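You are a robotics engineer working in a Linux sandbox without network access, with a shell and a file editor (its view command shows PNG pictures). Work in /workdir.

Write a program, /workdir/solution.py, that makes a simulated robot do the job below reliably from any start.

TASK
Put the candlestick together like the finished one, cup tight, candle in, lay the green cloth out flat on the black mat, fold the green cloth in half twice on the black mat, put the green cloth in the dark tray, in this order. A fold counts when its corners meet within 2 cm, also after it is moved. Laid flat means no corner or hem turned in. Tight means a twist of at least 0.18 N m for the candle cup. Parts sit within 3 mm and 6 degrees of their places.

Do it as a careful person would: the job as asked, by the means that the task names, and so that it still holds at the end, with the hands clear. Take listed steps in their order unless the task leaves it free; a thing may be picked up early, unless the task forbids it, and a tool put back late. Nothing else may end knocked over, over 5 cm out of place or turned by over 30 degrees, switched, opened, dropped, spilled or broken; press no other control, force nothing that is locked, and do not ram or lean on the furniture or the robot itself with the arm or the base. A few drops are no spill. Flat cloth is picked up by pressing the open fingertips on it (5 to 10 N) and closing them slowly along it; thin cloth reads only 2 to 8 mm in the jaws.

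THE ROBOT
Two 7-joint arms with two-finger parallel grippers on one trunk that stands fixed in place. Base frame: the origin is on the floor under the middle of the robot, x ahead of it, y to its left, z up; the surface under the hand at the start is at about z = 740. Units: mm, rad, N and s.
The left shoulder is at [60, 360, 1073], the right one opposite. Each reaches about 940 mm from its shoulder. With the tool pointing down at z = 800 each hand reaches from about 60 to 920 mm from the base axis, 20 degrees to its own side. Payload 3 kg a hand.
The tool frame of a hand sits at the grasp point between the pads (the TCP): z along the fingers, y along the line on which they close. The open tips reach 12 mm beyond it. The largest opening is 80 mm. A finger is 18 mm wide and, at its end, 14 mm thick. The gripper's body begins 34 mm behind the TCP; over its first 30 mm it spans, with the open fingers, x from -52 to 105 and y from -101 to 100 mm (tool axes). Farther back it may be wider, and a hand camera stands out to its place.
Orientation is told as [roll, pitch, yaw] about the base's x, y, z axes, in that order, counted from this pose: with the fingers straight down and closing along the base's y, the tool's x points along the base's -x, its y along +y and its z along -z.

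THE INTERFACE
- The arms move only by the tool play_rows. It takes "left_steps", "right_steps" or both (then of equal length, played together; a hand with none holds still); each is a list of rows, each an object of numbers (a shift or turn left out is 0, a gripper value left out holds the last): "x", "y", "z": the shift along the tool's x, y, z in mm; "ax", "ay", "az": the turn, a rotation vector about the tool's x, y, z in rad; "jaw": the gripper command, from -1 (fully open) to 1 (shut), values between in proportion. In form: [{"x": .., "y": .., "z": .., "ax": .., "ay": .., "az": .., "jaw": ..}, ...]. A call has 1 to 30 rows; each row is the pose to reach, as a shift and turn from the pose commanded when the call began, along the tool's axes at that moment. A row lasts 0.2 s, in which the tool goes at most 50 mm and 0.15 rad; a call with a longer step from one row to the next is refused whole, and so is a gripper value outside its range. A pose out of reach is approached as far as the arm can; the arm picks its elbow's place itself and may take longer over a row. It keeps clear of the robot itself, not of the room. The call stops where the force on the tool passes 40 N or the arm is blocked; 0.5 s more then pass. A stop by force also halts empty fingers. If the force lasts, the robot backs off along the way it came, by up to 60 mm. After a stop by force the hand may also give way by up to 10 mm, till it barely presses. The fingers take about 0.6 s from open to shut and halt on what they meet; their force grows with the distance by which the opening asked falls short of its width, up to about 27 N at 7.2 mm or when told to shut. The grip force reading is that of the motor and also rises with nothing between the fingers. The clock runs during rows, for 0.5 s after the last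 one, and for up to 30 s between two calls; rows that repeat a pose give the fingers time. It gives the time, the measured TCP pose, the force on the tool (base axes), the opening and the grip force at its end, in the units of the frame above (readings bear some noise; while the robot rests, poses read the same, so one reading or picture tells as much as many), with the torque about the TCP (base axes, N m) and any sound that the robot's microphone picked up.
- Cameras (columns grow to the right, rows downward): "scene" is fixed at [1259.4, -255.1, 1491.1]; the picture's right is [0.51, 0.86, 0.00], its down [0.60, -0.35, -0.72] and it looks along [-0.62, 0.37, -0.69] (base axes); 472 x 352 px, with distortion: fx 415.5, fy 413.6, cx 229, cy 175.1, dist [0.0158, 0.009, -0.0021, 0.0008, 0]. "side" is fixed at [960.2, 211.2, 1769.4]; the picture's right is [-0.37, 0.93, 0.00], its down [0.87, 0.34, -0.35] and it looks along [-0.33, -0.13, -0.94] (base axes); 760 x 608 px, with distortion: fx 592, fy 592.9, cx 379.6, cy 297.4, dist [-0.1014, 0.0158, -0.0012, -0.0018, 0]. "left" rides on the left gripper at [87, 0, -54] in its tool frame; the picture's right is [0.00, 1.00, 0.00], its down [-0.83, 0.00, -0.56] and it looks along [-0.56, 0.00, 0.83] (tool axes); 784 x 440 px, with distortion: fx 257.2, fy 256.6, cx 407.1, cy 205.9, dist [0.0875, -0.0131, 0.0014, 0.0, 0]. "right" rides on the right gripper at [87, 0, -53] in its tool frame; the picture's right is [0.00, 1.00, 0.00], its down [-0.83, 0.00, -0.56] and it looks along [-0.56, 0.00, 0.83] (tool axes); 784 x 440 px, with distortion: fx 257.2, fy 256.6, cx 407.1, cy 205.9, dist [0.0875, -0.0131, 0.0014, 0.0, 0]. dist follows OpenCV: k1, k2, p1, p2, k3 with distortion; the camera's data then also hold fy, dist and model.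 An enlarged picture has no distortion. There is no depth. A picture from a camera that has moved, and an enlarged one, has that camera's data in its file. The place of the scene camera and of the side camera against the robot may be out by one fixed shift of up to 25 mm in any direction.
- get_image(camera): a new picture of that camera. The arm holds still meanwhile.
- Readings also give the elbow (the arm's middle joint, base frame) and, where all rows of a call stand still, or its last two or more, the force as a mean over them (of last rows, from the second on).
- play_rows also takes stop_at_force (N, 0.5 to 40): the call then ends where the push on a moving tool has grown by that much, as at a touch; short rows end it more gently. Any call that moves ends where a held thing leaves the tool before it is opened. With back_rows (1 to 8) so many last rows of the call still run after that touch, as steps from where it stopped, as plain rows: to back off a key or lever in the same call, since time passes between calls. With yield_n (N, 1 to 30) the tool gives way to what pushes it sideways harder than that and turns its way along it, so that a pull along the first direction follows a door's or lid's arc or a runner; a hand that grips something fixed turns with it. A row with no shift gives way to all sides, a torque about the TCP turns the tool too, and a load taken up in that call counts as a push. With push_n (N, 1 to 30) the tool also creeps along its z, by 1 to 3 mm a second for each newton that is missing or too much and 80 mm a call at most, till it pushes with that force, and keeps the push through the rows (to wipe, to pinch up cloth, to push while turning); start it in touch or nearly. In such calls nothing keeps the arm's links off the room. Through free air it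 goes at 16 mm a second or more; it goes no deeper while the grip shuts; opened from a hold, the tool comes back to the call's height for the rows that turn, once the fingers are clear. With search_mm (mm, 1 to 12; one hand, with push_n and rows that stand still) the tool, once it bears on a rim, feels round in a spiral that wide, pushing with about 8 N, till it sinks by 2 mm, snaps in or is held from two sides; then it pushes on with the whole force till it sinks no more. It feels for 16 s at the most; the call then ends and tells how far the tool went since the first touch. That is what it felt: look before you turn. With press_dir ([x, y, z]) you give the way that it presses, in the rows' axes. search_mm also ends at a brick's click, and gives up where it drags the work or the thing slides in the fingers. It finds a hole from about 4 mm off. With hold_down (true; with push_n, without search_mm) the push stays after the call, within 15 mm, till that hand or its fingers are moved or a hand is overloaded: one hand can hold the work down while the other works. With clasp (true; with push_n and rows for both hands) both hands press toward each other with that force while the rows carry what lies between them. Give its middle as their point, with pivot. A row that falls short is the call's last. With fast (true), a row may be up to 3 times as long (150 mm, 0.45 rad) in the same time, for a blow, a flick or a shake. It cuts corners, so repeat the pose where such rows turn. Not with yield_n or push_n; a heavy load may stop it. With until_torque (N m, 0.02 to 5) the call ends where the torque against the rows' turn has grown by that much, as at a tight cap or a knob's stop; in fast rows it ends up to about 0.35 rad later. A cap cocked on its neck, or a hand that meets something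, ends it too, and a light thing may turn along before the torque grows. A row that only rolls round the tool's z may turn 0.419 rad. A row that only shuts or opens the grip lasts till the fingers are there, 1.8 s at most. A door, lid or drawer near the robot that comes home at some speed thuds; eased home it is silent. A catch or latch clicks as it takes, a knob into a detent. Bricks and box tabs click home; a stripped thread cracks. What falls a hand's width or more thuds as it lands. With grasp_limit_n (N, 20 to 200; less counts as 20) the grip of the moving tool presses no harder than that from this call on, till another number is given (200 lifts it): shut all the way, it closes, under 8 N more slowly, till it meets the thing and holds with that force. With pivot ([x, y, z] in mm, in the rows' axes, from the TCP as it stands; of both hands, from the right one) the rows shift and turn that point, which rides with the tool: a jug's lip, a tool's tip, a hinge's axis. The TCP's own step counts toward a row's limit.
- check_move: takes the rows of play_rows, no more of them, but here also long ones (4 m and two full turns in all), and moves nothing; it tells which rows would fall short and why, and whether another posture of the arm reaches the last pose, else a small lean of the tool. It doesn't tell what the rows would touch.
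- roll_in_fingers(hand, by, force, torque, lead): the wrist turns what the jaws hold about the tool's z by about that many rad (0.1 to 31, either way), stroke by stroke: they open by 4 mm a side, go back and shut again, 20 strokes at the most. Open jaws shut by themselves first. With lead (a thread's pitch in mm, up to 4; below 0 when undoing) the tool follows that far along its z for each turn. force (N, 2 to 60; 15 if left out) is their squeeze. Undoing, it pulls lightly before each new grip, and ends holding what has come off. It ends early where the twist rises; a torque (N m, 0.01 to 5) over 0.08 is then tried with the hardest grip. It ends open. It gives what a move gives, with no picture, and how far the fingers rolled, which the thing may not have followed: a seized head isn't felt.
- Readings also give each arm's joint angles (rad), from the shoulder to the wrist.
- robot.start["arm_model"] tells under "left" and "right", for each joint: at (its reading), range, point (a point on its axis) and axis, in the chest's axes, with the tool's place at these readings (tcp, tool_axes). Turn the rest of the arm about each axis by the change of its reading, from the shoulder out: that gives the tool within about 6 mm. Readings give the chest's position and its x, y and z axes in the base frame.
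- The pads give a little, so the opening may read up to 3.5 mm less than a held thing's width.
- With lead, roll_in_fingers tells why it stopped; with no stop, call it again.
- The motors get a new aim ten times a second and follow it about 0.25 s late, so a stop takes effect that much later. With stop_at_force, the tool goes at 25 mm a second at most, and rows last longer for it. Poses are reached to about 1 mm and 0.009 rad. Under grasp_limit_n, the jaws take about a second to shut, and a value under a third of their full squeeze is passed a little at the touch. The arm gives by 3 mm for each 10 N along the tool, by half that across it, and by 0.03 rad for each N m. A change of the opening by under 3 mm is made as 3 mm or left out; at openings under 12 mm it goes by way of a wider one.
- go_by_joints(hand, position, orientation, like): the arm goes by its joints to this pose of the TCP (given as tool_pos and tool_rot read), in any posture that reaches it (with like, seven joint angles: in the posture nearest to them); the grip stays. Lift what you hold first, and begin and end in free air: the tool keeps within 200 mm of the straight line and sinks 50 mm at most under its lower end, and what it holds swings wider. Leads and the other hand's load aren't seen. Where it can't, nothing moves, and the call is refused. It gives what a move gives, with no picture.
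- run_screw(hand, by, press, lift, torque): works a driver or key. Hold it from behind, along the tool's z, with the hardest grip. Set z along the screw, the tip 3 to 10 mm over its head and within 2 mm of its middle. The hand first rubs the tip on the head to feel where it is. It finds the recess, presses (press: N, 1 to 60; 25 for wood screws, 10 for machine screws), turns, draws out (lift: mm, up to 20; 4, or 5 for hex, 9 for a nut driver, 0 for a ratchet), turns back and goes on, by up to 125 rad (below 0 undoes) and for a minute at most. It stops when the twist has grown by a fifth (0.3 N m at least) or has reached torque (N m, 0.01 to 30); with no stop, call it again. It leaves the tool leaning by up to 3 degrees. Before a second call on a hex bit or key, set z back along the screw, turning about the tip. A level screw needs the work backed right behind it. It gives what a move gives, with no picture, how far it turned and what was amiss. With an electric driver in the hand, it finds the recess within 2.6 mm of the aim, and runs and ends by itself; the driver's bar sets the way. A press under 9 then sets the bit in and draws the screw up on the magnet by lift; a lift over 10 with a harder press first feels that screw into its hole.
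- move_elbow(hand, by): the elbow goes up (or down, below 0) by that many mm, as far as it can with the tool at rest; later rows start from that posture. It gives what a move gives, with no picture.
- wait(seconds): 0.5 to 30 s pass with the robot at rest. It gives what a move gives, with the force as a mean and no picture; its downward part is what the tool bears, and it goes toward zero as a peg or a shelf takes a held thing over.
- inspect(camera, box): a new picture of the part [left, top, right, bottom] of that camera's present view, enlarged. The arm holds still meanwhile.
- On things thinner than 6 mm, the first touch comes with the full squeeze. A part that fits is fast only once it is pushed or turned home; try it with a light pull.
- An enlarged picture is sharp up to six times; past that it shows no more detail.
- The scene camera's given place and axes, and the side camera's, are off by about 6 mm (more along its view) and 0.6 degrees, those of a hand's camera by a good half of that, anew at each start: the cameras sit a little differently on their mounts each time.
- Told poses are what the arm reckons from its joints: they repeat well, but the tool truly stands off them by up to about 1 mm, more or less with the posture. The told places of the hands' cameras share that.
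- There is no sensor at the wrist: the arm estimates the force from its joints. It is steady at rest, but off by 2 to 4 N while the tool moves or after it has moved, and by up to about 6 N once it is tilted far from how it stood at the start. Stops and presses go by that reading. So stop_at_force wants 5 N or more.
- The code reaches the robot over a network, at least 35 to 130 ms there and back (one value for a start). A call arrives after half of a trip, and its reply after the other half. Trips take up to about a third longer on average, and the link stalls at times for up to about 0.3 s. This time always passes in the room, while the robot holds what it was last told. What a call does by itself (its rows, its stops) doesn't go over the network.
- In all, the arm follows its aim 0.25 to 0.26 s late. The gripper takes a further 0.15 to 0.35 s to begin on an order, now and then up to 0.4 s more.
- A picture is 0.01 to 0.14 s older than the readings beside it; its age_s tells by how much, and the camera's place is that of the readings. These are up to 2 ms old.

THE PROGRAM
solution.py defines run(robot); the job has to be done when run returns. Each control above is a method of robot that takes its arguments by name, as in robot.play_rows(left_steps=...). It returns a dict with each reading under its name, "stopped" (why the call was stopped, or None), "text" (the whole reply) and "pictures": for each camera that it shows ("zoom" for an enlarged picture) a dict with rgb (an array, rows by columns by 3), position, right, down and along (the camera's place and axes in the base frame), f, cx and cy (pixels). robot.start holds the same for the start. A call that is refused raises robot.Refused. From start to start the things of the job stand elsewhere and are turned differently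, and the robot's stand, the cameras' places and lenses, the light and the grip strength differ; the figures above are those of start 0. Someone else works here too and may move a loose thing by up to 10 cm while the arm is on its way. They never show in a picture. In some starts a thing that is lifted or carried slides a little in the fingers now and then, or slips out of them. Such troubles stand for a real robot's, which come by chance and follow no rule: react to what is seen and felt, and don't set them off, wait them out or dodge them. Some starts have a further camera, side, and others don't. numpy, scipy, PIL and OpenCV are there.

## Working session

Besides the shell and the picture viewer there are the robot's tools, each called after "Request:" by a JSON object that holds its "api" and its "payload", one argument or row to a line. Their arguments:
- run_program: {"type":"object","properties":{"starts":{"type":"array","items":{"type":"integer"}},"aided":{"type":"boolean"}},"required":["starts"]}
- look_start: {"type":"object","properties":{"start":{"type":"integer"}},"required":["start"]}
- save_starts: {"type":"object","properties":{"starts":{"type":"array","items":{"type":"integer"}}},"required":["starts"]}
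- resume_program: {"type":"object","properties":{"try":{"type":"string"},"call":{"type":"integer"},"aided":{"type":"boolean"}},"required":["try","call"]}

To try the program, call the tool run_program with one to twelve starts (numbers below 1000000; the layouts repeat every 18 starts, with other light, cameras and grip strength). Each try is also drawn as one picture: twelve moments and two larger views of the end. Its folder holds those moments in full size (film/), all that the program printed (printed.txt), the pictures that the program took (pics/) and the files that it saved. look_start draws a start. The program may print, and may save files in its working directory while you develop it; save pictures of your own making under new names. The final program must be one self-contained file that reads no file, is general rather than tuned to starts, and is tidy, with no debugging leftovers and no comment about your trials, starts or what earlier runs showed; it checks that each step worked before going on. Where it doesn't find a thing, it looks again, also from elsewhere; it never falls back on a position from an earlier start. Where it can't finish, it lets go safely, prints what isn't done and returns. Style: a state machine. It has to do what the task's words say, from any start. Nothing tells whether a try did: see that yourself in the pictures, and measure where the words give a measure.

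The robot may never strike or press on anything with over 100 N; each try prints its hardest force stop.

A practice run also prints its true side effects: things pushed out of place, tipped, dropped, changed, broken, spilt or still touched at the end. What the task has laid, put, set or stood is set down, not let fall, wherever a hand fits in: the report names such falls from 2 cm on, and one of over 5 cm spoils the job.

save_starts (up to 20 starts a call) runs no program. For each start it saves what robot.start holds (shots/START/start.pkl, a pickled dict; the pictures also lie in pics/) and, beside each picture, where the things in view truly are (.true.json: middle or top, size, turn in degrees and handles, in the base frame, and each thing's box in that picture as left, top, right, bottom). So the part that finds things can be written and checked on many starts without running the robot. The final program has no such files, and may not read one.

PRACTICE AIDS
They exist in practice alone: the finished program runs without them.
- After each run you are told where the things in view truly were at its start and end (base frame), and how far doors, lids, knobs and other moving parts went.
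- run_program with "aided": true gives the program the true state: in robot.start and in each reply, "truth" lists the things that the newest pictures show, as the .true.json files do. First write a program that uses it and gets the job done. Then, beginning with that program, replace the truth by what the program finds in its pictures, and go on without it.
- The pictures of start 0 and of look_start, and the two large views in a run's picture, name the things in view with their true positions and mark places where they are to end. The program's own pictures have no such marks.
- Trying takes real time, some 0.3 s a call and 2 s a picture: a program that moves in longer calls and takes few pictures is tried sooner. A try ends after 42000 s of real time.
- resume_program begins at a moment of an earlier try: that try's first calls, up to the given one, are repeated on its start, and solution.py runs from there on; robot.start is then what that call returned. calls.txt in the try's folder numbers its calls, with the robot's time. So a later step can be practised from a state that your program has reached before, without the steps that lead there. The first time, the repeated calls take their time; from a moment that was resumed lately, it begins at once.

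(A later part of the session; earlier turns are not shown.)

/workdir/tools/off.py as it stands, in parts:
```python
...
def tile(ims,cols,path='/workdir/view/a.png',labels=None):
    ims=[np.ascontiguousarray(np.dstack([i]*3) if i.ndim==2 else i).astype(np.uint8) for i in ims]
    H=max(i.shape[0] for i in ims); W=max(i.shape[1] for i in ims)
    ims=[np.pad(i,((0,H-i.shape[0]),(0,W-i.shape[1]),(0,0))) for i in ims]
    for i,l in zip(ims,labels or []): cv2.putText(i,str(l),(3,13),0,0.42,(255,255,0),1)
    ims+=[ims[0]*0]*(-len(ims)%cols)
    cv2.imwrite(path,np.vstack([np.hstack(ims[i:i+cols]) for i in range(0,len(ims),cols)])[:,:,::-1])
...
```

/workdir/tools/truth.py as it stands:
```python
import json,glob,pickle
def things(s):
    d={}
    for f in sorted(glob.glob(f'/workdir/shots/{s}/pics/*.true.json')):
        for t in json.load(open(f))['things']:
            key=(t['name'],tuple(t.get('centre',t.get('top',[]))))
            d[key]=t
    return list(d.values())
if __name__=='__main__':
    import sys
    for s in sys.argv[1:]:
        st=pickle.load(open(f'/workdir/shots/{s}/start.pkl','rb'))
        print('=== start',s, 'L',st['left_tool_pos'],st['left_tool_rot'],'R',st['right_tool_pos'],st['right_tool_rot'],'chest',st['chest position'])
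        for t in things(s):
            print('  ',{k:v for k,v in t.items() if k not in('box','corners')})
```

```bash
cd /workdir; grep -n -i -B1 -A3 -E "roll" runs/006_start16/log.txt | cut -c1-600 | head -50; grep -n -i -E "foot|cup" runs/006_start16/log.txt | cut -c1-300 | tail -12; grep -h "SIGHT.*foot" runs/013_start{3,4,7,8,9,11,17}/log.txt | grep " foot [45] " | cut -c1-130
```

```text
154-  r [642.5, -23.0, 906.3] [-0.012, 0.002, -1.642] F [1.0, -1.6, -0.5] T [-0.03, -0.15, 0.17] w 44.9 0.1 t 226.2 1228
155:   > ['fingers rolled: 17.628', 'strokes: 7']
156-   cloth [[753.0, 122.0, 743.0], [726.0, 14.0, 744.0], [723.0, 123.0, 762.0], [767.0, 234.0, 743.0]] 0.2
157-{'candlestick foot': ([642.0, -23.0, 812.0], 0, -102.0), 'brass ball': ([642.0, -23.0, 783.0], 0, -79.0), 'brass stem': ([642.0, -23.0, 821.0], 0, -140.0), 'brass collar': ([642.0, -23.0, 854.0], 0, -94.0), 'drip pan': ([642.0, -23.0, 870.0], 0, -87.0), 'red candle': ([798.0, -291.0, 751.0], 90, -52.0), 'candle cup': ([642.0, -23.0, 892.0], 0, -130.0)}
158-  r [643.4, -22.8, 903.9] [-0.004, 0.011, -1.656] F [-0.7, 0.0, 0.0] T [0.04, -0.15, 0.05] w 44.9 0.1 t 293.1 1717
159:   > ['fingers rolled: 15.708', 'strokes: 6']
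160-   cloth [[753.0, 122.0, 743.0], [726.0, 14.0, 744.0], [723.0, 123.0, 762.0], [767.0, 234.0, 743.0]] 0.2
161-{'candlestick foot': ([643.0, -22.0, 812.0], 0, 165.0), 'brass ball': ([643.0, -22.0, 783.0], 0, -173.0), 'brass stem': ([643.0, -22.0, 821.0], 0, 126.0), 'brass collar': ([643.0, -22.0, 854.0], 0, 172.0), 'drip pan': ([643.0, -22.0, 870.0], 0, 179.0), 'red candle': ([798.0, -291.0, 751.0], 90, -52.0), 'candle cup': ([643.0, -22.0, 891.0], 0, 51.0)}
162-  r [642.3, -23.2, 902.9] [0.0, 0.007, -1.66] F [-0.4, -0.2, -0.8] T [-0.03, -0.05, -0.18] w 45.2 0.1 t 361.7 2100
163:   > ['fingers rolled: 15.708', 'strokes: 6']
164-   cloth [[753.0, 122.0, 743.0], [726.0, 14.0, 744.0], [723.0, 123.0, 762.0], [767.0, 234.0, 743.0]] 0.2
165-{'candlestick foot': ([642.0, -25.0, 812.0], 0, -15.0), 'brass ball': ([642.0, -24.0, 783.0], 0, 8.0), 'brass stem': ([642.0, -25.0, 821.0], 0, -54.0), 'brass collar': ([642.0, -25.0, 854.0], 0, -8.0), 'drip pan': ([642.0, -25.0, 870.0], 0, 0.0), 'red candle': ([798.0, -291.0, 751.0], 90, -52.0), 'candle cup': ([642.0, -25.0, 891.0], 0, -131.0)}
166-  r [642.3, -23.1, 902.9] [0.0, 0.007, -1.66] F [-0.4, -0.2, -0.9] T [-0.03, -0.04, -0.18] w 48.4 0.0 t 363.0 2105
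2:foot
20:{'candlestick foot': ([640.0, -24.0, 812.0], 0, -90.0), 'brass ball': ([655.0, -146.0, 753.0], 0, -67.0), 'brass stem': ([701.0, -208.0, 765.0], 0, -129.0), 'brass collar': ([894.0, -153.0, 748.0], 0, -80.0), 'drip pan': ([622.0, -227.0, 748.0], 0, -75.0), 'red candle': ([846.0, -262.0, 790.0], 0
42:{'candlestick foot': ([640.0, -24.0, 812.0], 0, -90.0), 'brass ball': ([641.0, -24.0, 783.0], 0, -67.0), 'brass stem': ([701.0, -208.0, 765.0], 0, -129.0), 'brass collar': ([894.0, -153.0, 748.0], 0, -80.0), 'drip pan': ([622.0, -227.0, 748.0], 0, -75.0), 'red candle': ([846.0, -262.0, 790.0], 0,
64:{'candlestick foot': ([641.0, -23.0, 812.0], 0, -90.0), 'brass ball': ([641.0, -23.0, 783.0], 0, -67.0), 'brass stem': ([640.0, -23.0, 821.0], 0, -128.0), 'brass collar': ([894.0, -153.0, 748.0], 0, -80.0), 'drip pan': ([622.0, -227.0, 748.0], 0, -75.0), 'red candle': ([846.0, -262.0, 790.0], 0, 
84:{'candlestick foot': ([641.0, -23.0, 812.0], 0, -90.0), 'brass ball': ([641.0, -23.0, 783.0], 0, -67.0), 'brass stem': ([640.0, -23.0, 821.0], 0, -128.0), 'brass collar': ([783.0, -149.0, 748.0], 0, -81.0), 'drip pan': ([622.0, -227.0, 748.0], 0, -75.0), 'red candle': ([798.0, -300.0, 751.0], 90,
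109:{'candlestick foot': ([641.0, -23.0, 812.0], 0, -90.0), 'brass ball': ([641.0, -23.0, 783.0], 0, -67.0), 'brass stem': ([641.0, -23.0, 821.0], 0, -128.0), 'brass collar': ([641.0, -23.0, 854.0], 0, -82.0), 'drip pan': ([622.0, -227.0, 748.0], 0, -75.0), 'red candle': ([798.0, -300.0, 751.0], 90,
132:{'candlestick foot': ([641.0, -23.0, 812.0], 0, -90.0), 'brass ball': ([641.0, -23.0, 783.0], 0, -67.0), 'brass stem': ([641.0, -23.0, 821.0], 0, -128.0), 'brass collar': ([641.0, -23.0, 854.0], 0, -82.0), 'drip pan': ([641.0, -23.0, 870.0], 0, -75.0), 'red candle': ([798.0, -300.0, 751.0], 90, 
133:cup
157:{'candlestick foot': ([642.0, -23.0, 812.0], 0, -102.0), 'brass ball': ([642.0, -23.0, 783.0], 0, -79.0), 'brass stem': ([642.0, -23.0, 821.0], 0, -140.0), 'brass collar': ([642.0, -23.0, 854.0], 0, -94.0), 'drip pan': ([642.0, -23.0, 870.0], 0, -87.0), 'red candle': ([798.0, -291.0, 751.0], 90,
161:{'candlestick foot': ([643.0, -22.0, 812.0], 0, 165.0), 'brass ball': ([643.0, -22.0, 783.0], 0, -173.0), 'brass stem': ([643.0, -22.0, 821.0], 0, 126.0), 'brass collar': ([643.0, -22.0, 854.0], 0, 172.0), 'drip pan': ([643.0, -22.0, 870.0], 0, 179.0), 'red candle': ([798.0, -291.0, 751.0], 90, 
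165:{'candlestick foot': ([642.0, -25.0, 812.0], 0, -15.0), 'brass ball': ([642.0, -24.0, 783.0], 0, 8.0), 'brass stem': ([642.0, -25.0, 821.0], 0, -54.0), 'brass collar': ([642.0, -25.0, 854.0], 0, -8.0), 'drip pan': ([642.0, -25.0, 870.0], 0, 0.0), 'red candle': ([798.0, -291.0, 751.0], 90, -52.0)
169:{'candlestick foot': ([642.0, -25.0, 812.0], 0, -15.0), 'brass ball': ([642.0, -24.0, 783.0], 0, 8.0), 'brass stem': ([642.0, -25.0, 821.0], 0, -54.0), 'brass collar': ([642.0, -25.0, 854.0], 0, -8.0), 'drip pan': ([642.0, -25.0, 870.0], 0, 0.0), 'red candle': ([798.0, -291.0, 751.0], 90, -52.0)
SIGHT 155 foot 4 z955 yaw3.47 fit 0.79 at 605.56 -291.99 moved 0.26 0.13 truth [605.0, -292.0, 810.0] 0
SIGHT 160 foot 4 z919 yaw3.48 fit 0.68 at 606.06 -291.82 moved 0.50 0.17 truth [605.0, -292.0, 810.0] 0
SIGHT 293 foot 5 z1007 yaw3.48 fit 0.02 at 612.69 -290.82 moved 7.13 1.17 truth [593.0, -354.0, 810.0] 0
SIGHT 329 foot 5 z1007 yaw3.19 fit 0.65 at 593.11 -353.85 moved -0.39 1.43 truth [593.0, -354.0, 810.0] 0
SIGHT 331 foot 5 z997 yaw3.19 fit 0.67 at 593.44 -353.68 moved 0.33 0.17 truth [593.0, -354.0, 810.0] 0
SIGHT 184 foot 4 z955 yaw3.29 fit 0.64 at 605.63 -390.39 moved 0.26 0.00 truth [605.0, -390.0, 810.0] 0
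SIGHT 186 foot 4 z920 yaw3.29 fit 0.61 at 605.96 -390.05 moved 0.33 0.33 truth [605.0, -390.0, 810.0] 0
SIGHT 335 foot 5 z1007 yaw3.32 fit 0.60 at 607.70 -388.57 moved 2.07 1.81 truth [608.0, -388.0, 810.0] 0
SIGHT 337 foot 5 z997 yaw3.32 fit 0.64 at 608.54 -388.57 moved 0.83 0.00 truth [608.0, -388.0, 810.0] 0
SIGHT 164 foot 4 z955 yaw3.29 fit 0.56 at 605.80 -390.71 moved 0.13 0.52 truth [606.0, -392.0, 810.0] 0
SIGHT 166 foot 4 z919 yaw3.29 fit 0.54 at 606.30 -391.04 moved 0.50 -0.33 truth [606.0, -392.0, 810.0] 0
SIGHT 296 foot 5 z1007 yaw3.34 fit 0.55 at 608.13 -388.37 moved 2.33 2.33 truth [608.0, -389.0, 810.0] 0
SIGHT 299 foot 5 z997 yaw3.34 fit 0.60 at 607.80 -388.37 moved -0.33 0.00 truth [608.0, -389.0, 810.0] 0
SIGHT 161 foot 4 z955 yaw3.29 fit 0.61 at 599.35 -387.94 moved -4.54 2.85 truth [599.0, -389.0, 810.0] 0
SIGHT 163 foot 4 z955 yaw3.29 fit 0.59 at 599.22 -387.81 moved -0.13 0.13 truth [599.0, -389.0, 810.0] 0
SIGHT 168 foot 4 z919 yaw3.30 fit 0.54 at 599.56 -387.81 moved 0.33 0.00 truth [599.0, -389.0, 810.0] 0
SIGHT 299 foot 5 z1007 yaw0.54 fit 0.52 at 608.04 -386.12 moved 8.81 1.69 truth [609.0, -386.0, 810.0] 0
SIGHT 301 foot 5 z1007 yaw0.54 fit 0.56 at 607.91 -386.12 moved -0.13 0.00 truth [609.0, -386.0, 810.0] 0
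SIGHT 303 foot 5 z997 yaw0.54 fit 0.58 at 608.07 -385.95 moved 0.17 0.17 truth [609.0, -386.0, 810.0] 0
SIGHT 162 foot 4 z956 yaw3.30 fit 0.69 at 606.56 -389.78 moved -0.26 0.13 truth [606.0, -390.0, 810.0] 0
SIGHT 164 foot 4 z920 yaw3.30 fit 0.63 at 606.90 -389.78 moved 0.33 0.00 truth [606.0, -390.0, 810.0] 0
SIGHT 296 foot 5 z1008 yaw3.27 fit 0.65 at 616.67 -390.56 moved 10.11 -0.78 truth [616.0, -390.0, 810.0] 0
SIGHT 298 foot 5 z1008 yaw3.27 fit 0.60 at 616.93 -390.69 moved 0.26 -0.13 truth [616.0, -390.0, 810.0] 0
SIGHT 302 foot 5 z998 yaw3.27 fit 0.63 at 616.60 -390.52 moved -0.33 0.17 truth [616.0, -390.0, 810.0] 0
SIGHT 167 foot 4 z956 yaw3.29 fit 0.63 at 603.75 -395.48 moved -0.39 0.13 truth [604.0, -395.0, 810.0] 0
SIGHT 172 foot 4 z920 yaw3.29 fit 0.59 at 604.41 -395.48 moved 0.67 0.00 truth [604.0, -395.0, 810.0] 0
SIGHT 286 foot 5 z1008 yaw2.89 fit 0.67 at 611.52 -394.31 moved 7.78 1.17 truth [611.0, -394.0, 810.0] 0
SIGHT 288 foot 5 z1008 yaw2.89 fit 0.65 at 611.39 -394.44 moved -0.13 -0.13 truth [611.0, -394.0, 810.0] 0
SIGHT 293 foot 5 z998 yaw2.89 fit 0.67 at 611.39 -394.60 moved 0.00 -0.17 truth [611.0, -394.0, 810.0] 0
SIGHT 181 foot 4 z955 yaw3.29 fit 0.62 at 605.01 -391.43 moved 0.26 0.26 truth [606.0, -391.0, 810.0] 0
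SIGHT 183 foot 4 z919 yaw3.29 fit 0.53 at 605.35 -391.09 moved 0.33 0.33 truth [606.0, -391.0, 810.0] 0
SIGHT 297 foot 5 z1007 yaw3.08 fit 0.63 at 610.33 -391.94 moved 5.31 -0.52 truth [611.0, -391.0, 810.0] 0
SIGHT 299 foot 5 z1007 yaw3.08 fit 0.60 at 610.20 -391.81 moved -0.13 0.13 truth [611.0, -391.0, 810.0] 0
SIGHT 304 foot 5 z997 yaw3.08 fit 0.60 at 610.20 -391.81 moved 0.00 0.00 truth [611.0, -391.0, 810.0] 0
```

```bash
cd /workdir; cat tools/off.py | head -80; ls runs/013_start0/pics | grep -v json | tail -8; ls runs/013_start0/pics | tail -4
```

```text
# offline helpers: exec the modules
import glob,pickle,json,sys,os
import numpy as np,cv2
sys.path.insert(0,'/workdir/tools')
from truth import things
for f in sorted(glob.glob('/workdir/src/*.py')): exec(compile(open(f).read(),f,'exec'))
np.set_printoptions(suppress=True,precision=2,linewidth=200)
def start(s): return pickle.load(open(f'/workdir/shots/{s}/start.pkl','rb'))
def loadview(path,camera=None):
    c=json.load(open(path.replace('.png','.json'))); c['rgb']=cv2.imread(path)[:,:,::-1]
    return View(c,camera or os.path.basename(path)[4:-4])
def show(a): return np.ascontiguousarray(a[::-1,::-1])
def tile(ims,cols,path='/workdir/view/a.png',labels=None):
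    ims=[np.ascontiguousarray(np.dstack([i]*3) if i.ndim==2 else i).astype(np.uint8) for i in ims]
    H=max(i.shape[0] for i in ims); W=max(i.shape[1] for i in ims)
    ims=[np.pad(i,((0,H-i.shape[0]),(0,W-i.shape[1]),(0,0))) for i in ims]
    for i,l in zip(ims,labels or []): cv2.putText(i,str(l),(3,13),0,0.42,(255,255,0),1)
    ims+=[ims[0]*0]*(-len(ims)%cols)
    cv2.imwrite(path,np.vstack([np.hstack(ims[i:i+cols]) for i in range(0,len(ims),cols)])[:,:,::-1])
import re
def cam_errors(run):
    l=[x for x in open(f'/workdir/runs/{run}/log.txt') if x.startswith('mat')][0]
    e=re.findall(r"'(left|right)': array\(\[([^\]]*)\]",l) or re.findall(r"'(left|right)': \(\[([^\]]*)\]",l)
    return {h:np.array([float(x) for x in v.split(',')])*[1,1,1,1e-3,1e-3,1e-3] for h,v in e}
def cloth_views(run):
    E=cam_errors(run); out=[]
    zs=[f for f in sorted(glob.glob(f'/workdir/runs/{run}/pics/*zoom.png')) if json.load(open(f.replace('.png','.json')))['position'][2]<1300]
    ls=[x for x in open(f'/workdir/runs/{run}/log.txt') if ' area ' in x]
    for f,l in zip(zs,ls):
        out.append((l.split()[0],loadview(f,'right').correct(E['right']),np.array(eval(l[l.index('[['):l.index(']]')+2])),float(l.split()[-1])))
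    return out
def with_hand(v,s,width=80):
    st=start(s%18); h=v.camera; v0=View(st['pictures'][h],h)
    ax=Rotation.from_euler('xyz',st[h+'_tool_rot']).as_matrix()@FINGERS_DOWN
    A=v.told_axes@v0.told_axes.T@ax; p=v.told_position-A@(ax.T@(v0.told_position-st[h+'_tool_pos']))
    v.tool=Pose.from_axes(p,A,0.0)
    for pts in hand_skin(width)[:3]: v.paint(v.hidden,p+pts@A.T)
    m=2*int(v.focal[0]/60)+1; v.hidden=cv2.dilate(v.hidden,np.ones((m,m),np.uint8)); return v
def survey7(s):
    E=cam_errors(f'007_start{s}')
    fs=sorted(glob.glob(f'/workdir/runs/007_start{s}/pics/0[0-3]?_right.png'))[1:]+sorted(glob.glob(f'/workdir/runs/007_start{s}/pics/0[0-3]?_left.png'))[1:]
    vs=[loadview(f) for f in fs]
    return [with_hand(v.correct(E[v.camera]),s) for v in vs]
NAMES={'foot':'candlestick foot','ball':'brass ball','stem':'brass stem','collar':'brass collar','drip pan':'drip pan','cup':'candle cup','candle':'red candle'}
346_right.png
353_right.png
355_right.png
357_right.png
359_right.png
361_right.png
370_zoom.png
371_right.png
370_zoom.json
370_zoom.png
371_right.json
371_right.png
```

```bash
cd /workdir; cat src/30_table.py
```

```text
# ---------------------------------------------------------------------------------------------------------------
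# Seeing the table: colours, the mat, the tray and the cloth
# ---------------------------------------------------------------------------------------------------------------

def green(view):
    hue, saturation, value = view.hsv
    return (hue > 100) & (hue < 178) & (saturation > 0.2) & (saturation * value > 0.03)


def black(view):
    _, saturation, value = view.hsv
    return (saturation * value < 0.06) & (value < 0.36)


def brown(view):
    green_share, blue_share, _ = view.tint
    return closed((green_share < 1.0) & (blue_share > 1.15 * green_share), 2)


def disc(radius):
    size = 2 * int(round(radius)) + 1
    return cv2.getStructuringElement(cv2.MORPH_ELLIPSE, (size, size))


def opened(mask, radius):
    return cv2.morphologyEx(mask.astype(np.uint8), cv2.MORPH_OPEN, disc(radius)) > 0


def closed(mask, radius):
    return cv2.morphologyEx(mask.astype(np.uint8), cv2.MORPH_CLOSE, disc(radius)) > 0


def grown(mask, radius):
    return cv2.dilate(mask.astype(np.uint8), disc(radius)) > 0


def patches(mask):
    """The connected patches of a mask, largest first."""
    count, labels, stats, _ = cv2.connectedComponentsWithStats(mask.astype(np.uint8))
    return [labels == k for k in sorted(range(1, count), key=lambda k: -stats[k, cv2.CC_STAT_AREA])[:40]]


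def seen_as(colour, views, grid, z):
    """The cells of a level plane that have this colour in most of the views that show them."""
    points = at(grid.xy, z)
    shown = np.array([view.sees(points) for view in views])
    votes = np.array([view.sample(points, colour(view)) for view in views])
    return (votes * shown).sum(0) > 0.5 * shown.sum(0)


def cloth_pixels(view):
    """Green, with the white stripes that lie between or beside it."""
    hue, saturation, value = view.hsv
    body = opened(green(view), 1)
    reach = view.focal[0] * 16.0 / (view.position[2] - TABLE_GUESS)
    gap = cv2.distanceTransform((~body).astype(np.uint8), cv2.DIST_L2, 3)
    mat_level = value[black(view) & (gap > reach) & (gap < 3 * reach)]
    bright = value > 1.6 * (np.median(mat_level) if len(mat_level) > 50 else 0.2)
    stripes = bright & ((saturation < 0.17) | ((hue > 55) & (hue < 190))) & (gap < reach)
    return closed(body | stripes, max(1, reach / 8)) & (view.hidden == 0)


def find_mat(views, table_z):
    """The large black square, roughly; None if no view shows it."""
    grid = Grid((350, -700), (1250, 700), 3.0)
    dark = seen_as(lambda view: black(view) | cloth_pixels(view), views, grid, table_z + MAT_THICKNESS)
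    for patch in patches(opened(ndimage.binary_fill_holes(dark), 8)):
        mat = Rectangle.around(grid.xy[patch])
        if 250 < mat.size.min() and mat.size.max() < 520 and patch.sum() * grid.cell ** 2 > 0.8 * mat.size.prod():
            return mat
    return None


def mat_edge_pixels(view, mat, table_z, reach):
    """Pixels on the mat's edges, each with the number of its edge and the height of the rim that shows."""
    found = []
    offsets = np.linspace(-reach - 3, reach + 3, 61)
    corners = mat.corners()
    for edge in range(4):
        start, end = corners[edge], corners[(edge + 1) % 4]
        outward = -left_of(unit(end - start))
        z = table_z + (0.0 if (view.position[:2] - start) @ outward > 0 else MAT_THICKNESS)
        feet = start + np.linspace(0.04, 0.96, 24)[:, None] * (end - start)
        points = at(feet[:, None] + offsets[:, None] * outward, z)
        levels = ndimage.uniform_filter1d(view.sample(points, view.rgb[..., 0]), 3, axis=1)
        for line, level, shown in zip(points, levels, view.sees(points, 6).all(1)):
            inside, outside = level[:6].mean(), level[-6:].mean()
            bright = level > (inside + outside) / 2
            steps = np.flatnonzero(np.diff(bright))
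            if shown and inside < 85 and outside > 1.7 * inside and len(steps) == 1:
                k = steps[0]
                share = ((inside + outside) / 2 - level[k]) / (level[k + 1] - level[k])
                found.append((*view.project(line[k] + share * (line[k + 1] - line[k])), edge, z))
    return np.array(found).reshape(-1, 4)


def fit_mat_and_cameras(views, mat, table_z):
    """The mat's edges must coincide in all views: that tells how each hand's camera sits on its mount."""
    spread = np.array([3.0, 3.0, 3.0, 0.006, 0.006, 0.006])

    def unpack(x):
        return Rectangle(x[:2], x[2:4], x[4] / 200), {hand: x[5 + 6 * k:11 + 6 * k] * spread
                                                      for k, hand in enumerate(HANDS)}

    def misses(x, marks):
        rectangle, errors = unpack(x)
        parts = [0.3 * x[5:]]
        for view, mark in zip(views, marks):
            if len(mark):
                local = rectangle.local(view.correct(errors[view.camera]).on_plane(mark[:, :2], mark[:, 3]))
                edge = mark[:, 2].astype(int)
                axis, sign = (edge + 1) % 2, np.array([-1, 1, 1, -1])[edge]
                parts.append(sign * local[np.arange(len(edge)), axis] - rectangle.size[axis] / 2)
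        return np.concatenate(parts)

    x = np.r_[mat.centre, mat.size, mat.yaw * 200, np.zeros(12)]
    for reach in (16.0, 6.0, 3.0):
        marks = [mat_edge_pixels(view, unpack(x)[0], table_z, reach) for view in views]
        x = least_squares(misses, x, args=(marks,), loss="soft_l1", f_scale=0.4).x
        rest = misses(x, marks)[12:]
    mat, errors = unpack(x)
    for view in views:
        view.correct(errors[view.camera])
    if len(rest) < 100 or np.median(np.abs(rest)) > 1.0:
        raise Setback("the mat's edges do not agree between the pictures")
    return mat, errors


def find_tray(views, table_z):
    """The rim of the dark tray, or None.  Only steep views count, for its floor shines in the others."""
    grid = Grid((450, -700), (1150, 800), 2.5)
    points = at(grid.xy, table_z + TRAY_RIM)
    shown = np.array([view.sees(points) & (np.linalg.norm(grid.xy - view.position[:2], axis=-1) < 480.0)
                      for view in views])
    votes = np.array([view.sample(points, brown(view)) > 0.5 for view in views]) & shown
    dark = ndimage.binary_fill_holes(votes.sum(0) > 0.7 * shown.sum(0))
    for patch in patches(opened(dark, 10)):
        tray = Rectangle.around(grid.xy[patch])
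        if 190 < tray.size.min() and tray.size.max() < 260 and patch.sum() * grid.cell ** 2 > 0.9 * tray.size.prod():
            return tray
    return None


def map_table(views, mat, grid, table_z):
    """Where the table is, and how high things may stand on it: all space is solid that no view looks through."""
    bare = []
    for view in views:
        green_share, blue_share, _ = view.tint
        wood = (np.abs(green_share - 1.0) < 0.09) & (blue_share > 0.86) & (blue_share < 1.3)
        mask = view.paint(wood.astype(np.uint8), at(grid.xy[mat.outside(grid.xy) < 3.0], table_z))
        bare.append(opened(mask | cloth_pixels(view), 2) & (view.hidden == 0))

    def looked_through(points):
        pixels = [np.clip(view.project(points), 0, view.size - 1).round().astype(int) for view in views]
        return sum(view.sees(points) & mask[spots[..., 1], spots[..., 0]]
                   for view, mask, spots in zip(views, bare, pixels))

    free = looked_through(at(grid.xy, table_z))
    wood = patches(opened(free > 1, 2))[0]
    hull = cv2.convexHull(np.argwhere(wood)[:, ::-1].astype(np.int32))
    columns = np.flatnonzero(wood.any(0))
    fronts = grid.xy[wood.argmax(0)[columns], columns]
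    slope, start = siegelslopes(*fronts.T)
    top = (cv2.fillConvexPoly(np.zeros(grid.shape, np.uint8), hull, 1) > 0) & (grid.xy @ [1.0, -slope] >= start)
    solid, heights = opened(top & (free == 0), 1), np.zeros(grid.shape)
    for height in np.arange(10.0, 290.0, 10.0):
        heights[solid] = height
        solid[solid] = looked_through(at(grid.xy[solid], table_z + height)) == 0
    return top, heights


@dataclass
class Tip:
    """A point of the cloth's outline that is worth a pinch."""
    point: np.ndarray
    inward: np.ndarray
    sides: np.ndarray  # the ways in which the outline leaves it
    likeness: float  # how well it looks like one of the cloth's own corners, up to 1


class Shape:
    """The cloth from above."""

    def __init__(self, view, z, around):
        self.grid = Grid(np.asarray(around) - 330, np.asarray(around) + 330, 1.0)
        points = at(self.grid.xy, z)
        found = patches(opened(closed(view.sample(points, cloth_pixels(view)) > 0.5, 2), 1.5))
        if not found or found[0].sum() < 3000:
            raise Setback("the cloth is not in view")
        self.mask = ndimage.binary_fill_holes(found[0])
        self.shown = view.sees(points)
        self.outline = self.grid.outline(self.mask)
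        self.area = float(self.mask.sum())
        self.centre = self.grid.xy[self.mask].mean(0)
        colour = view.sample(points).astype(float) + 1
        paleness = colour[..., 0] / colour[..., 1]
        self.stripes = self.mask & (paleness > (np.percentile(paleness[self.mask], 35) + 1) / 2)

    @property
    def whole(self):
        return bool(self.shown[grown(self.mask, 3)].all())

    def covers(self, points):
        return self.grid.lookup(self.mask, points, False)

    def tips(self, bluntest=2.45):
        ring = ndimage.gaussian_filter1d(self.outline, 1.5, axis=0, mode="wrap")
        back, ahead = np.roll(ring, 22, 0) - ring, np.roll(ring, -22, 0) - ring
        angles = np.arctan2(ahead[:, 0] * back[:, 1] - ahead[:, 1] * back[:, 0], (back * ahead).sum(1)) % (2 * math.pi)
        sharpest = ndimage.minimum_filter1d(angles, 25, mode="wrap")
        tips = []
        for k in np.flatnonzero((angles == sharpest) & (angles < bluntest)):
            around = np.roll(self.outline, 50 - k, 0)[:101]
            if self.grid.lookup(self.shown, around[50] + 8 * box_corners((-1, 1), (-1, 1), (0,))[:, :2]).all():
                near = around[40:61]
                point = near[np.argmin(near @ (unit(back[k]) + unit(ahead[k])))]
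                sides = np.array([unit(around[80:92].mean(0) - around[55:62].mean(0)),
                                  unit(around[9:21].mean(0) - around[39:46].mean(0))])
                tips.append(Tip(point, unit(sides.sum(0)), sides, self.corner_likeness(point, sides)))
        return tips

    def hem_ends(self, tip):
        """How far the outline runs straight on from a tip: a point near the end of each long run."""
        ring = np.roll(self.outline, -np.argmin(np.linalg.norm(self.outline - tip.point, axis=1)), 0) - tip.point
        ends = []
        for turning in (1, -1):
            run = ring[::turning]
            straight = [k for k in range(40, min(len(run) // 2, 330), 4) if norm(run[k]) < CLOTH_SIDE
                        and np.abs(run[:k] @ left_of(unit(run[k]))).max() < 8.0]
            if straight and norm(run[straight[-1]]) > 175.0:
                along = unit(run[straight[-1]])
                for back in (30.0, 70.0):
                    point = tip.point + run[np.argmin(np.abs(run[:straight[-1]] @ along - norm(run[straight[-1]]) + back))]
                    ends.append(Tip(point, turning * left_of(along), np.array([along, -along]), 0.0))
        return ends

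    def weave(self, point):
        """The direction of the threads near a point, up to a quarter turn."""
        slopes = np.gradient(ndimage.gaussian_filter(self.stripes.astype(float), 2.0))
        slope = slopes[0] + 1j * slopes[1]
        weight = np.exp(-((self.grid.xy - point) ** 2).sum(-1) / 35.0 ** 2) * ~grown(~self.mask, 4)
        return float(np.angle((weight * slope ** 4 / (np.abs(slope) ** 2 + 1e-9)).sum()) / 4)

    def corner_likeness(self, point, sides):
        """A true corner is square, and the stripes run along one of its hems at their proper distances."""
        along, across = np.meshgrid(np.arange(4.0, 46.0, 2.0), np.arange(1.0, 66.0, 1.0))
        best = 0.0
        for first, second in (sides, sides[::-1]):
            for slant in np.linspace(-0.2, 0.2, 5):
                spots = point + along[..., None] * first + (across + slant * along)[..., None] * second
                inside = self.covers(spots)
                seen = self.grid.lookup(self.stripes, spots, False)
                for start, scale in itertools.product((0.0, STRIPE_WIDTH), (0.86, 0.93, 1.0, 1.06)):
                    due = (across / scale + start) % STRIPE_PITCH < STRIPE_WIDTH
                    due &= inside & (across > 1.5 * start)
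                    overlap = 2 * (seen & due).sum() / (seen.sum() + due.sum() + 1)
                    best = max(best, overlap * min(1.0, inside.mean() + 0.1))
        return best * math.exp(-(sides[0] @ sides[1] / 0.55) ** 2)
```

```bash
cd /workdir; python - <<'E'
exec(open('tools/off.py').read())
ims=[]
for s in (0,1,5):
    fs=sorted(glob.glob(f'runs/013_start{s}/pics/*_right.png'))
    for f in (fs[-2],fs[-4]):
        ims.append(cv2.imread(f)[:,:,::-1])
tile(ims,2)
E
```

```text
(no output)
```

View /workdir/view/a.png

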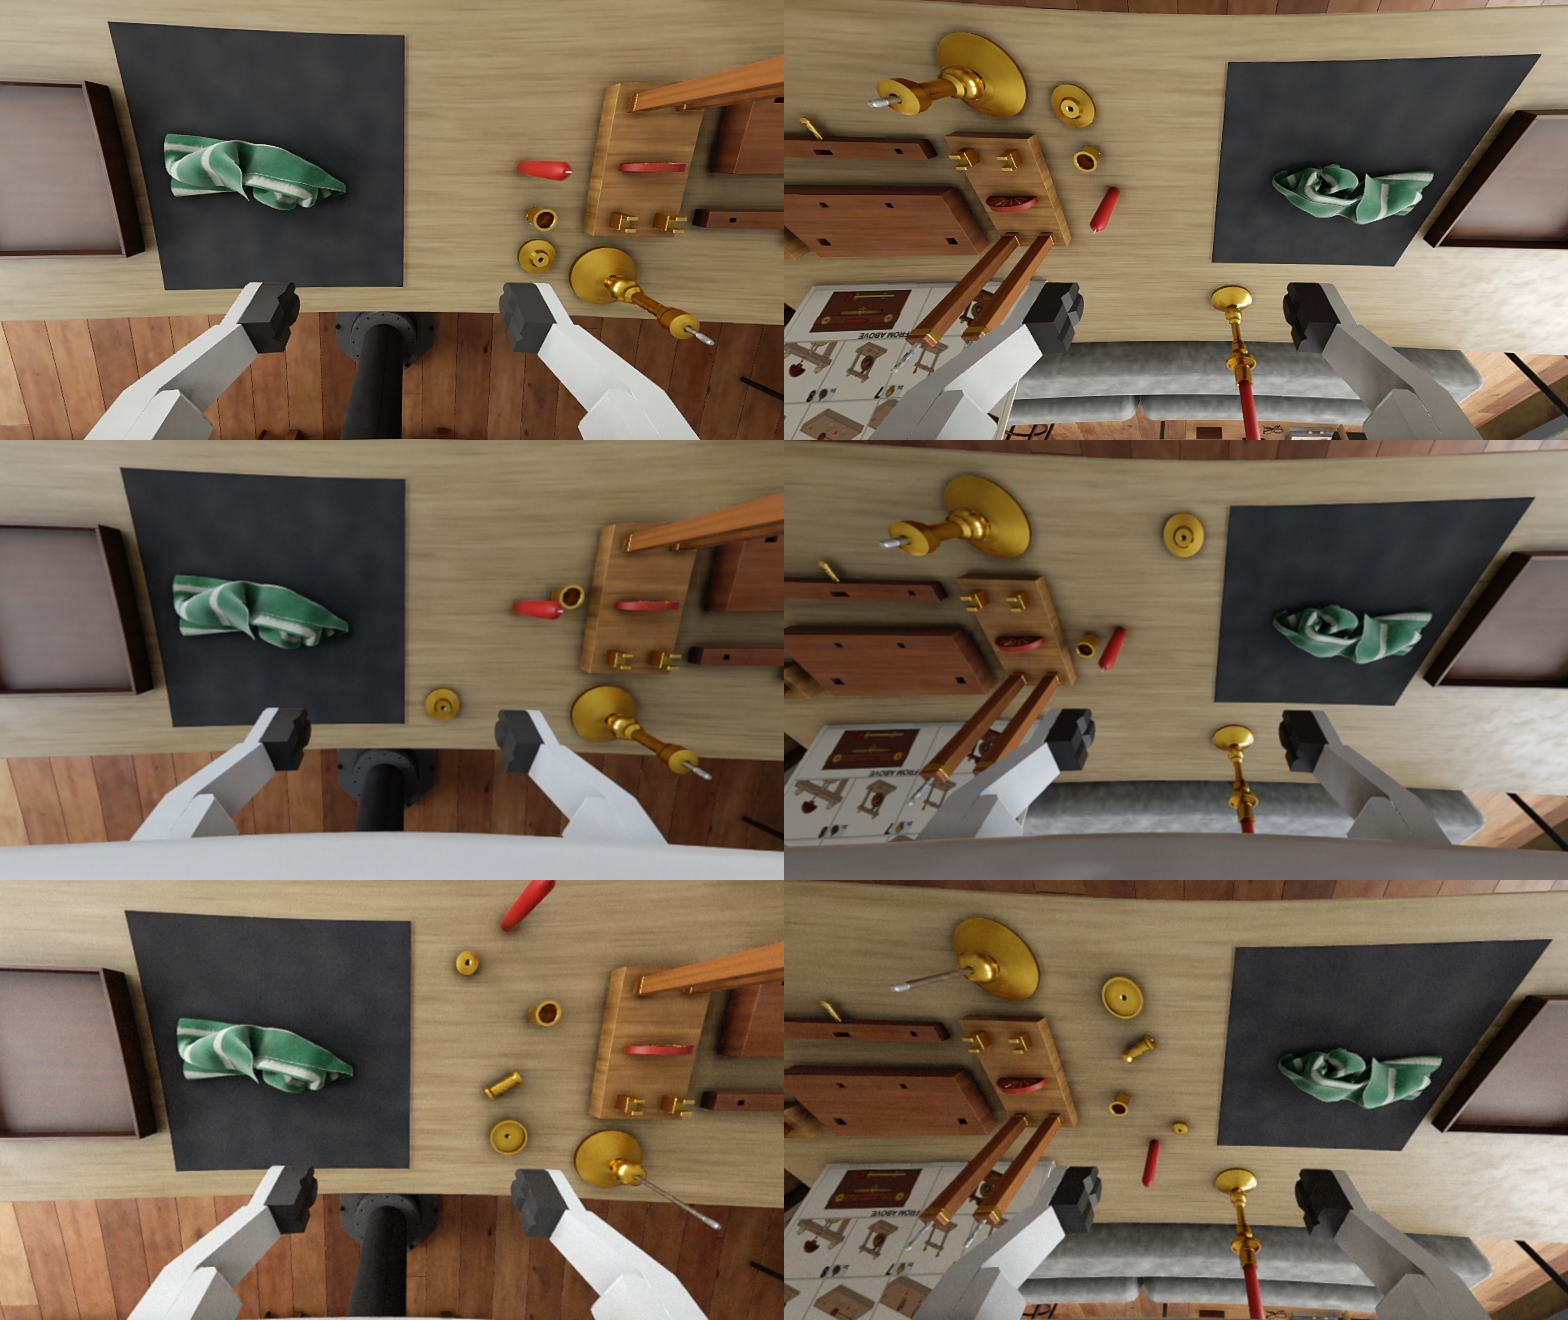

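```bash
cd /workdir/runs; for k in 0 1 2 3 4 5 6 7 8 9 11 17; do echo "$k: table $(grep '^table' 013_start$k/log.txt | cut -c7-12) search $(grep -c search_mm 013_start$k/log.txt) lower: $(grep '^< lower' 013_start$k/log.txt | awk '{printf "%s ", $5}')"; done; grep -h search_mm 013_start*/log.txt | sed -E 's/ rt=[0-9]+//' | cut -c1-420; grep -h "< pick" 013_start*/log.txt | grep -o "'w', [0-9.]*" | awk '{print $2}' | sort -n | tr '\n' ' '
```

```text
0: table 739.5  search 0 lower: 93.4 63.1 104.2 
1: table 740.3  search 1 lower: 89.2 62.5 104.1 
2: table 740.1  search 0 lower: 93.0 63.3 103.8 119.6 135.0 144.9 
3: table 740.2  search 0 lower: 93.4 63.9 103.8 119.9 134.9 144.9 
4: table 740.2  search 0 lower: 92.7 62.9 104.0 119.6 134.2 144.6 
5: table 740.4  search 0 lower: 93.1 
6: table 741.1  search 0 lower: 93.1 62.7 104.1 120.7 134.6 
7: table 740.1  search 0 lower: 92.3 62.3 104.2 119.8 134.7 144.7 
8: table 740.3  search 1 lower: 93.7 62.3 104.0 119.4 134.8 144.8 
9: table 741.2  search 1 lower: 94.1 62.8 101.5 119.7 134.4 144.6 
11: table 741.0  search 1 lower: 92.7 62.3 102.0 119.9 134.8 144.6 
17: table 739.8  search 1 lower: 92.8 62.6 104.0 119.8 134.9 144.7 
  #73 play_rows {'push_n': 8.0, 'search_mm': 5.0} t=136.4 |r n2 [605.1, -396.1, 846.8] [0.002, -0.005, -1.447] F[3.5, 0.4, 5.3] T[0.03, 0.18, -0.04] w35.6 g42.1 >> the right tool went since the first touch: [-0.1, -6.0, 0.0]
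  #127 play_rows {'push_n': 8.0, 'search_mm': 5.0} t=217.0 |r n2 [603.9, -395.1, 857.9] [-0.004, 0.007, 2.857] F[3.3, -3.2, 8.4] T[0.18, -0.19, 0.03] w27.4 g34.2 >> the right tool went since the first touch: [-2.9, -5.4, -2.1]
  #306 play_rows {'push_n': 8.0, 'search_mm': 5.0} t=446.9 |r n2 [609.8, -391.1, 964.9] [-0.002, -0.01, 3.079] F[1.3, -3.3, 1.3] T[0.26, 0.18, -0.1] w21.0 g41.9 >> the right tool went since the first touch: [-0.3, 0.4, -19.0] / stopped in row 2 (right hand): it sank and bears again, or is held from two sides; the commanded pose is now the measured one
  #143 play_rows {'push_n': 8.0, 'search_mm': 5.0} t=227.1 |r n2 [599.3, -388.1, 875.6] [-0.004, 0.002, 0.632] F[-2.0, -6.4, 7.1] T[0.17, 0.03, -0.01] w51.2 g41.1 >> the right tool went since the first touch: [-5.2, 2.3, -0.6]
  #124 play_rows {'push_n': 8.0, 'search_mm': 5.0} t=210.4 |r n2 [607.0, -389.2, 857.3] [0.005, 0.002, 2.889] F[-0.2, -6.3, 7.9] T[0.08, 0.05, 0.03] w27.4 g23.6 >> the right tool went since the first touch: [-5.6, 0.7, -2.4]
5.9 5.9 5.9 5.9 5.9 6.0 6.0 6.0 6.0 6.0 6.0 6.1 6.1 20.4 20.6 20.7 20.7 20.7 20.7 20.7 20.8 20.8 20.8 20.8 20.8 20.9 20.9 21.0 21.0 21.1 21.1 21.1 22.3 22.4 22.6 22.6 22.8 22.9 23.2 23.2 23.4 23.5 23.5 23.7 27.2 27.2 27.3 27.3 27.3 27.4 27.4 27.5 27.6 27.8 27.8 27.8 27.9 28.0 28.1 28.1 28.1 28.2 28.2 28.2 28.2 28.3 28.5 29.2 29.8 29.8 30.0 30.0 30.3 30.4 30.5 30.6 30.8 34.0 34.3 34.6 34.8 34.8 35.3 35.4 35.5 35.5 35.5 35.5 35.6 35.6 51.1 51.6 51.9 52.3 52.5 52.9 53.0 53.4 53.5 53.6 53.6 
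```

```bash
cd /workdir/runs; for k in 2 3 4 8; do sed -n '/< pick t=.*122/,/< set_down/p' 013_start$k/log.txt | head -9 | sed -E 's/ rt=[0-9]+//' | cut -c1-190; done; cat ../tools/fake2.py
```

```text
< pick t=83.2 (array([ 767. , -146.2,  862.2]), 3.08, array([0., 0.]), 26.0, 30.0, 'w', 6.0, 'off', array([  1.1,   0. , 122. ]))  
> set_down 
  #60 play_rows {} t=104.1 |r n14 [602.8, -389.7, 874.7] [0.005, 0.0, 3.077] F[-0.5, -2.3, -4.6] T[0.05, -0.13, 0.16] w6.0 g30.1
  #61 play_rows {'stop_at_force': 9.0} t=105.1 |r n2 [603.6, -388.7, 865.4] [0.004, 0.0, 3.079] F[-0.5, -1.6, -3.7] T[0.15, 0.04, 0.15] w6.0 g30.1
  #62 play_rows {'stop_at_force': 6.0} t=106.4 |r n4 [603.7, -389.5, 862.1] [0.001, -0.002, 3.079] F[-0.6, -2.1, 0.1] T[0.32, 0.08, 0.16] w6.0 g30.0
  #63 play_rows {} t=108.6 |r n1 [603.7, -389.5, 862.2] [0.001, 0.0, 3.079] F[0.2, -1.5, 1.3] T[0.18, -0.05, 0.14] w22.0 g0.0
  #64 play_rows {} t=109.6 |r n2 [603.6, -389.8, 890.7] [0.001, 0.0, 3.079] F[0.7, -1.9, 0.0] T[0.19, 0.07, 0.08] w22.0 g0.1
  #65 play_rows {} t=110.5 |r n2 [603.4, -389.0, 954.7] [0.001, 0.0, 3.079] F[0.5, -1.7, -0.1] T[0.17, 0.0, 0.14] w22.0 g0.1
< set_down t=110.5 None  
exec(open('/workdir/tools/fake.py').read())
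class Fake2(Fake):
    def __init__(s,k,move=None):
        super().__init__(k); T={t['name']:t for t in things(k) if 'centre' in t}; s.dy=100.*(k==3)
        s.at={p:at(T[NAMES[p.name]]['centre'][:2],740.) for p in PARTS}; s.hold=None; s.rolled=0; s.worst={}; s.moveit=move
        s.boxes=[((675,875),(-462,-358),(740,762),(150,100,60)),((694,706),(-449,-371),(762,790),(150,100,60)),((767,777),(-444,-376),(762,794),(150,40,40)),((840,860),(-392,-372),(762,1010),(140,85,50)),((840,860),(-448,-428),(762,1010),(140,85,50)),((674,698),(-760,-490),(740,762),(120,60,40)),((642,868),(287,513),(740,765),(95,62,55)),((1045,1065),(-50,-30),(740,986),(200,160,30))]
        s.boxes=[(x,(y[0]+s.dy,y[1]+s.dy),z,c) for x,y,z,c in s.boxes]
        s.cam={}
        for h in HANDS:
            v=View(s.start['pictures'][h],h); A=Rotation.from_euler('xyz',s.start[h+'_tool_rot']).as_matrix()@FINGERS_DOWN
            s.cam[h]=(A.T@(v.told_position-s.start[h+'_tool_pos']),A.T@v.told_axes,v)
        s.r['text']=''
    def support(s,p):
        b=s.at[p]; f=s.at[FOOT]
        if p is not FOOT and norm(b[:2]-f[:2])<3: return 740+CandlestickWork.SEAT[p]+(3.5*(s.rolled<19) if p is CUP else 0)
        return 740.
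    def play_rows(s,**k):
        rows=k.get('right_steps'); s.r=dict(s.r); stop=None
        if rows and 'left_steps' not in k:
            P0=s.P['right']; prev=P0
            for i,r in enumerate(rows):
                P=Pose.from_axes(P0.place([r[a] for a in 'xyz']),P0.axes@Rotation.from_rotvec([r[a] for a in('ax','ay','az')]).as_matrix(),prev.yaw)
                if 'until_torque' in k:
                    s.rolled+=prev.yaw-P.yaw
                    if s.rolled>19: stop='torque'
                prev=P; low=754-P.point[2] if P.point[1]>s.dy-90 else 0
                if s.hold: s.at[s.hold]=P.place(s.off); low=s.support(s.hold)-s.at[s.hold][2]
                if low>0.01:
                    if 'stop_at_force' not in k and low>1: print('   RAM',low)
                    d=P0.axes.T@(UP*low); r=dict(r,**{a:r[a]+d[j] for j,a in enumerate('xyz')}); stop='force'
                    if s.hold: s.at[s.hold][2]+=low
                s.check(P)
                if stop: k['right_steps']=rows[:i]+[r]; break
            if 'jaw' in rows[-1]:
                w=40*(1-rows[-1]['jaw'])
                if w<1 and not s.hold:
                    for p,b in s.at.items():
                        if norm(b[:2]-P.point[:2])<6 and abs(P.point[2]-b[2]-p.grip)<5: s.hold=p; s.off=P.axes.T@(b-P.point)
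                elif s.hold and w>s.hold.width+3: s.at[s.hold][2]=s.support(s.hold); s.hold=None
        s.held=s.hold.width if s.hold and rows else 0
        r=super().play_rows(**k); r['stopped']=stop; r['right_torque']=[0,0,0.35*(s.rolled>19 and s.hold is CUP)]; return r
    def check(s,P):
        pts=np.r_[hand_points(P,s.r['right_width']),forearm_points('right',P)]
        if s.hold: pts=np.r_[pts,s.at[s.hold]+rings(s.hold.profile,12).reshape(-1,3)]
        for i,(x,y,z,c) in enumerate(s.boxes):
            lo,hi=np.array([x,y,z]).T; d=np.linalg.norm(np.maximum(np.maximum(lo-pts,pts-hi),0),axis=1).min(); s.worst['box%d'%i]=min(d,s.worst.get('box%d'%i,99))
        for p,b in s.at.items():
            if p is s.hold or norm(b[:2]-P.point[:2])<8: continue
            for R,H in ([(p.radius,p.height)] if p is not FOOT else [(46,8),(30,20),(3,141)]):
                d=np.hypot(np.maximum(np.linalg.norm(pts[:,:2]-b[:2],axis=1)-R,0),np.maximum(pts[:,2]-b[2]-H,0)).min(); s.worst[p.name]=min(d,s.worst.get(p.name,99))
    def render(s,h,box=None):
        o,A,v0=s.cam[h]; P=s.P[h]; A=P.axes@A
        c=dict(rgb=np.zeros((440,784,3),np.uint8),position=P.place(o),right=A[:,0],down=A[:,1],along=A[:,2],f=v0.focal[0],cx=v0.middle[0],cy=v0.middle[1])
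        if box: k=784/(box[2]-box[0]); c.update(f=c['f']*k,cx=(c['cx']-box[0])*k,cy=(c['cy']-box[1])*k)
        v=View(c,h); im=v.rgb; yy,xx=np.mgrid[:440,:784]; G=v.on_plane(np.c_[xx.ravel(),yy.ravel()],740.).reshape(440,784,3); im[:]=(110,70,45)
        im[(G[...,0]>537)&(G[...,0]<1300)]=(140,120,90); G=v.on_plane(np.c_[xx.ravel(),yy.ravel()],741.).reshape(440,784,3); im[(np.abs(G[...,0]-760)<180)&(np.abs(G[...,1]-90-s.dy)<180)]=(55,55,58)
        items=[(filled(box_corners(x,y,z),30),col) for x,y,z,col in s.boxes]
        for p,b in s.at.items():
            R=rings(p.profile,40); items+=[(b+np.concatenate(q),(170,40,38) if p is CANDLE else (200,160,30)) for q in zip(R,R[1:])]
        for pts,col in sorted(items,key=lambda i:-norm(i[0].mean(0)-v.position)):
            loc=(pts-v.position)@v.axes; pts=pts[loc[:,2]>15]
            if len(pts)>2:
                px=loc[loc[:,2]>15]; px=px[:,:2]/px[:,2:]*v.focal+v.middle; cv2.fillConvexPoly(im,cv2.convexHull(np.round(np.clip(px,-2e4,2e4)*16).astype(np.int32)),col,cv2.LINE_AA,4)
        c['rgb']=im; return c
    def get_image(s,camera): return dict(s.r,pictures={camera:s.render(camera)},text='')
    def inspect(s,camera,box):
        if s.moveit and s.hold is None and norm(s.at[s.moveit][:2]-s.P['right'].point[:2])<20: s.at[s.moveit]=s.at[s.moveit]+[-30,-28,0]; s.moveit=None
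        return dict(s.r,pictures={'zoom':s.render(camera,box)},text='')
```

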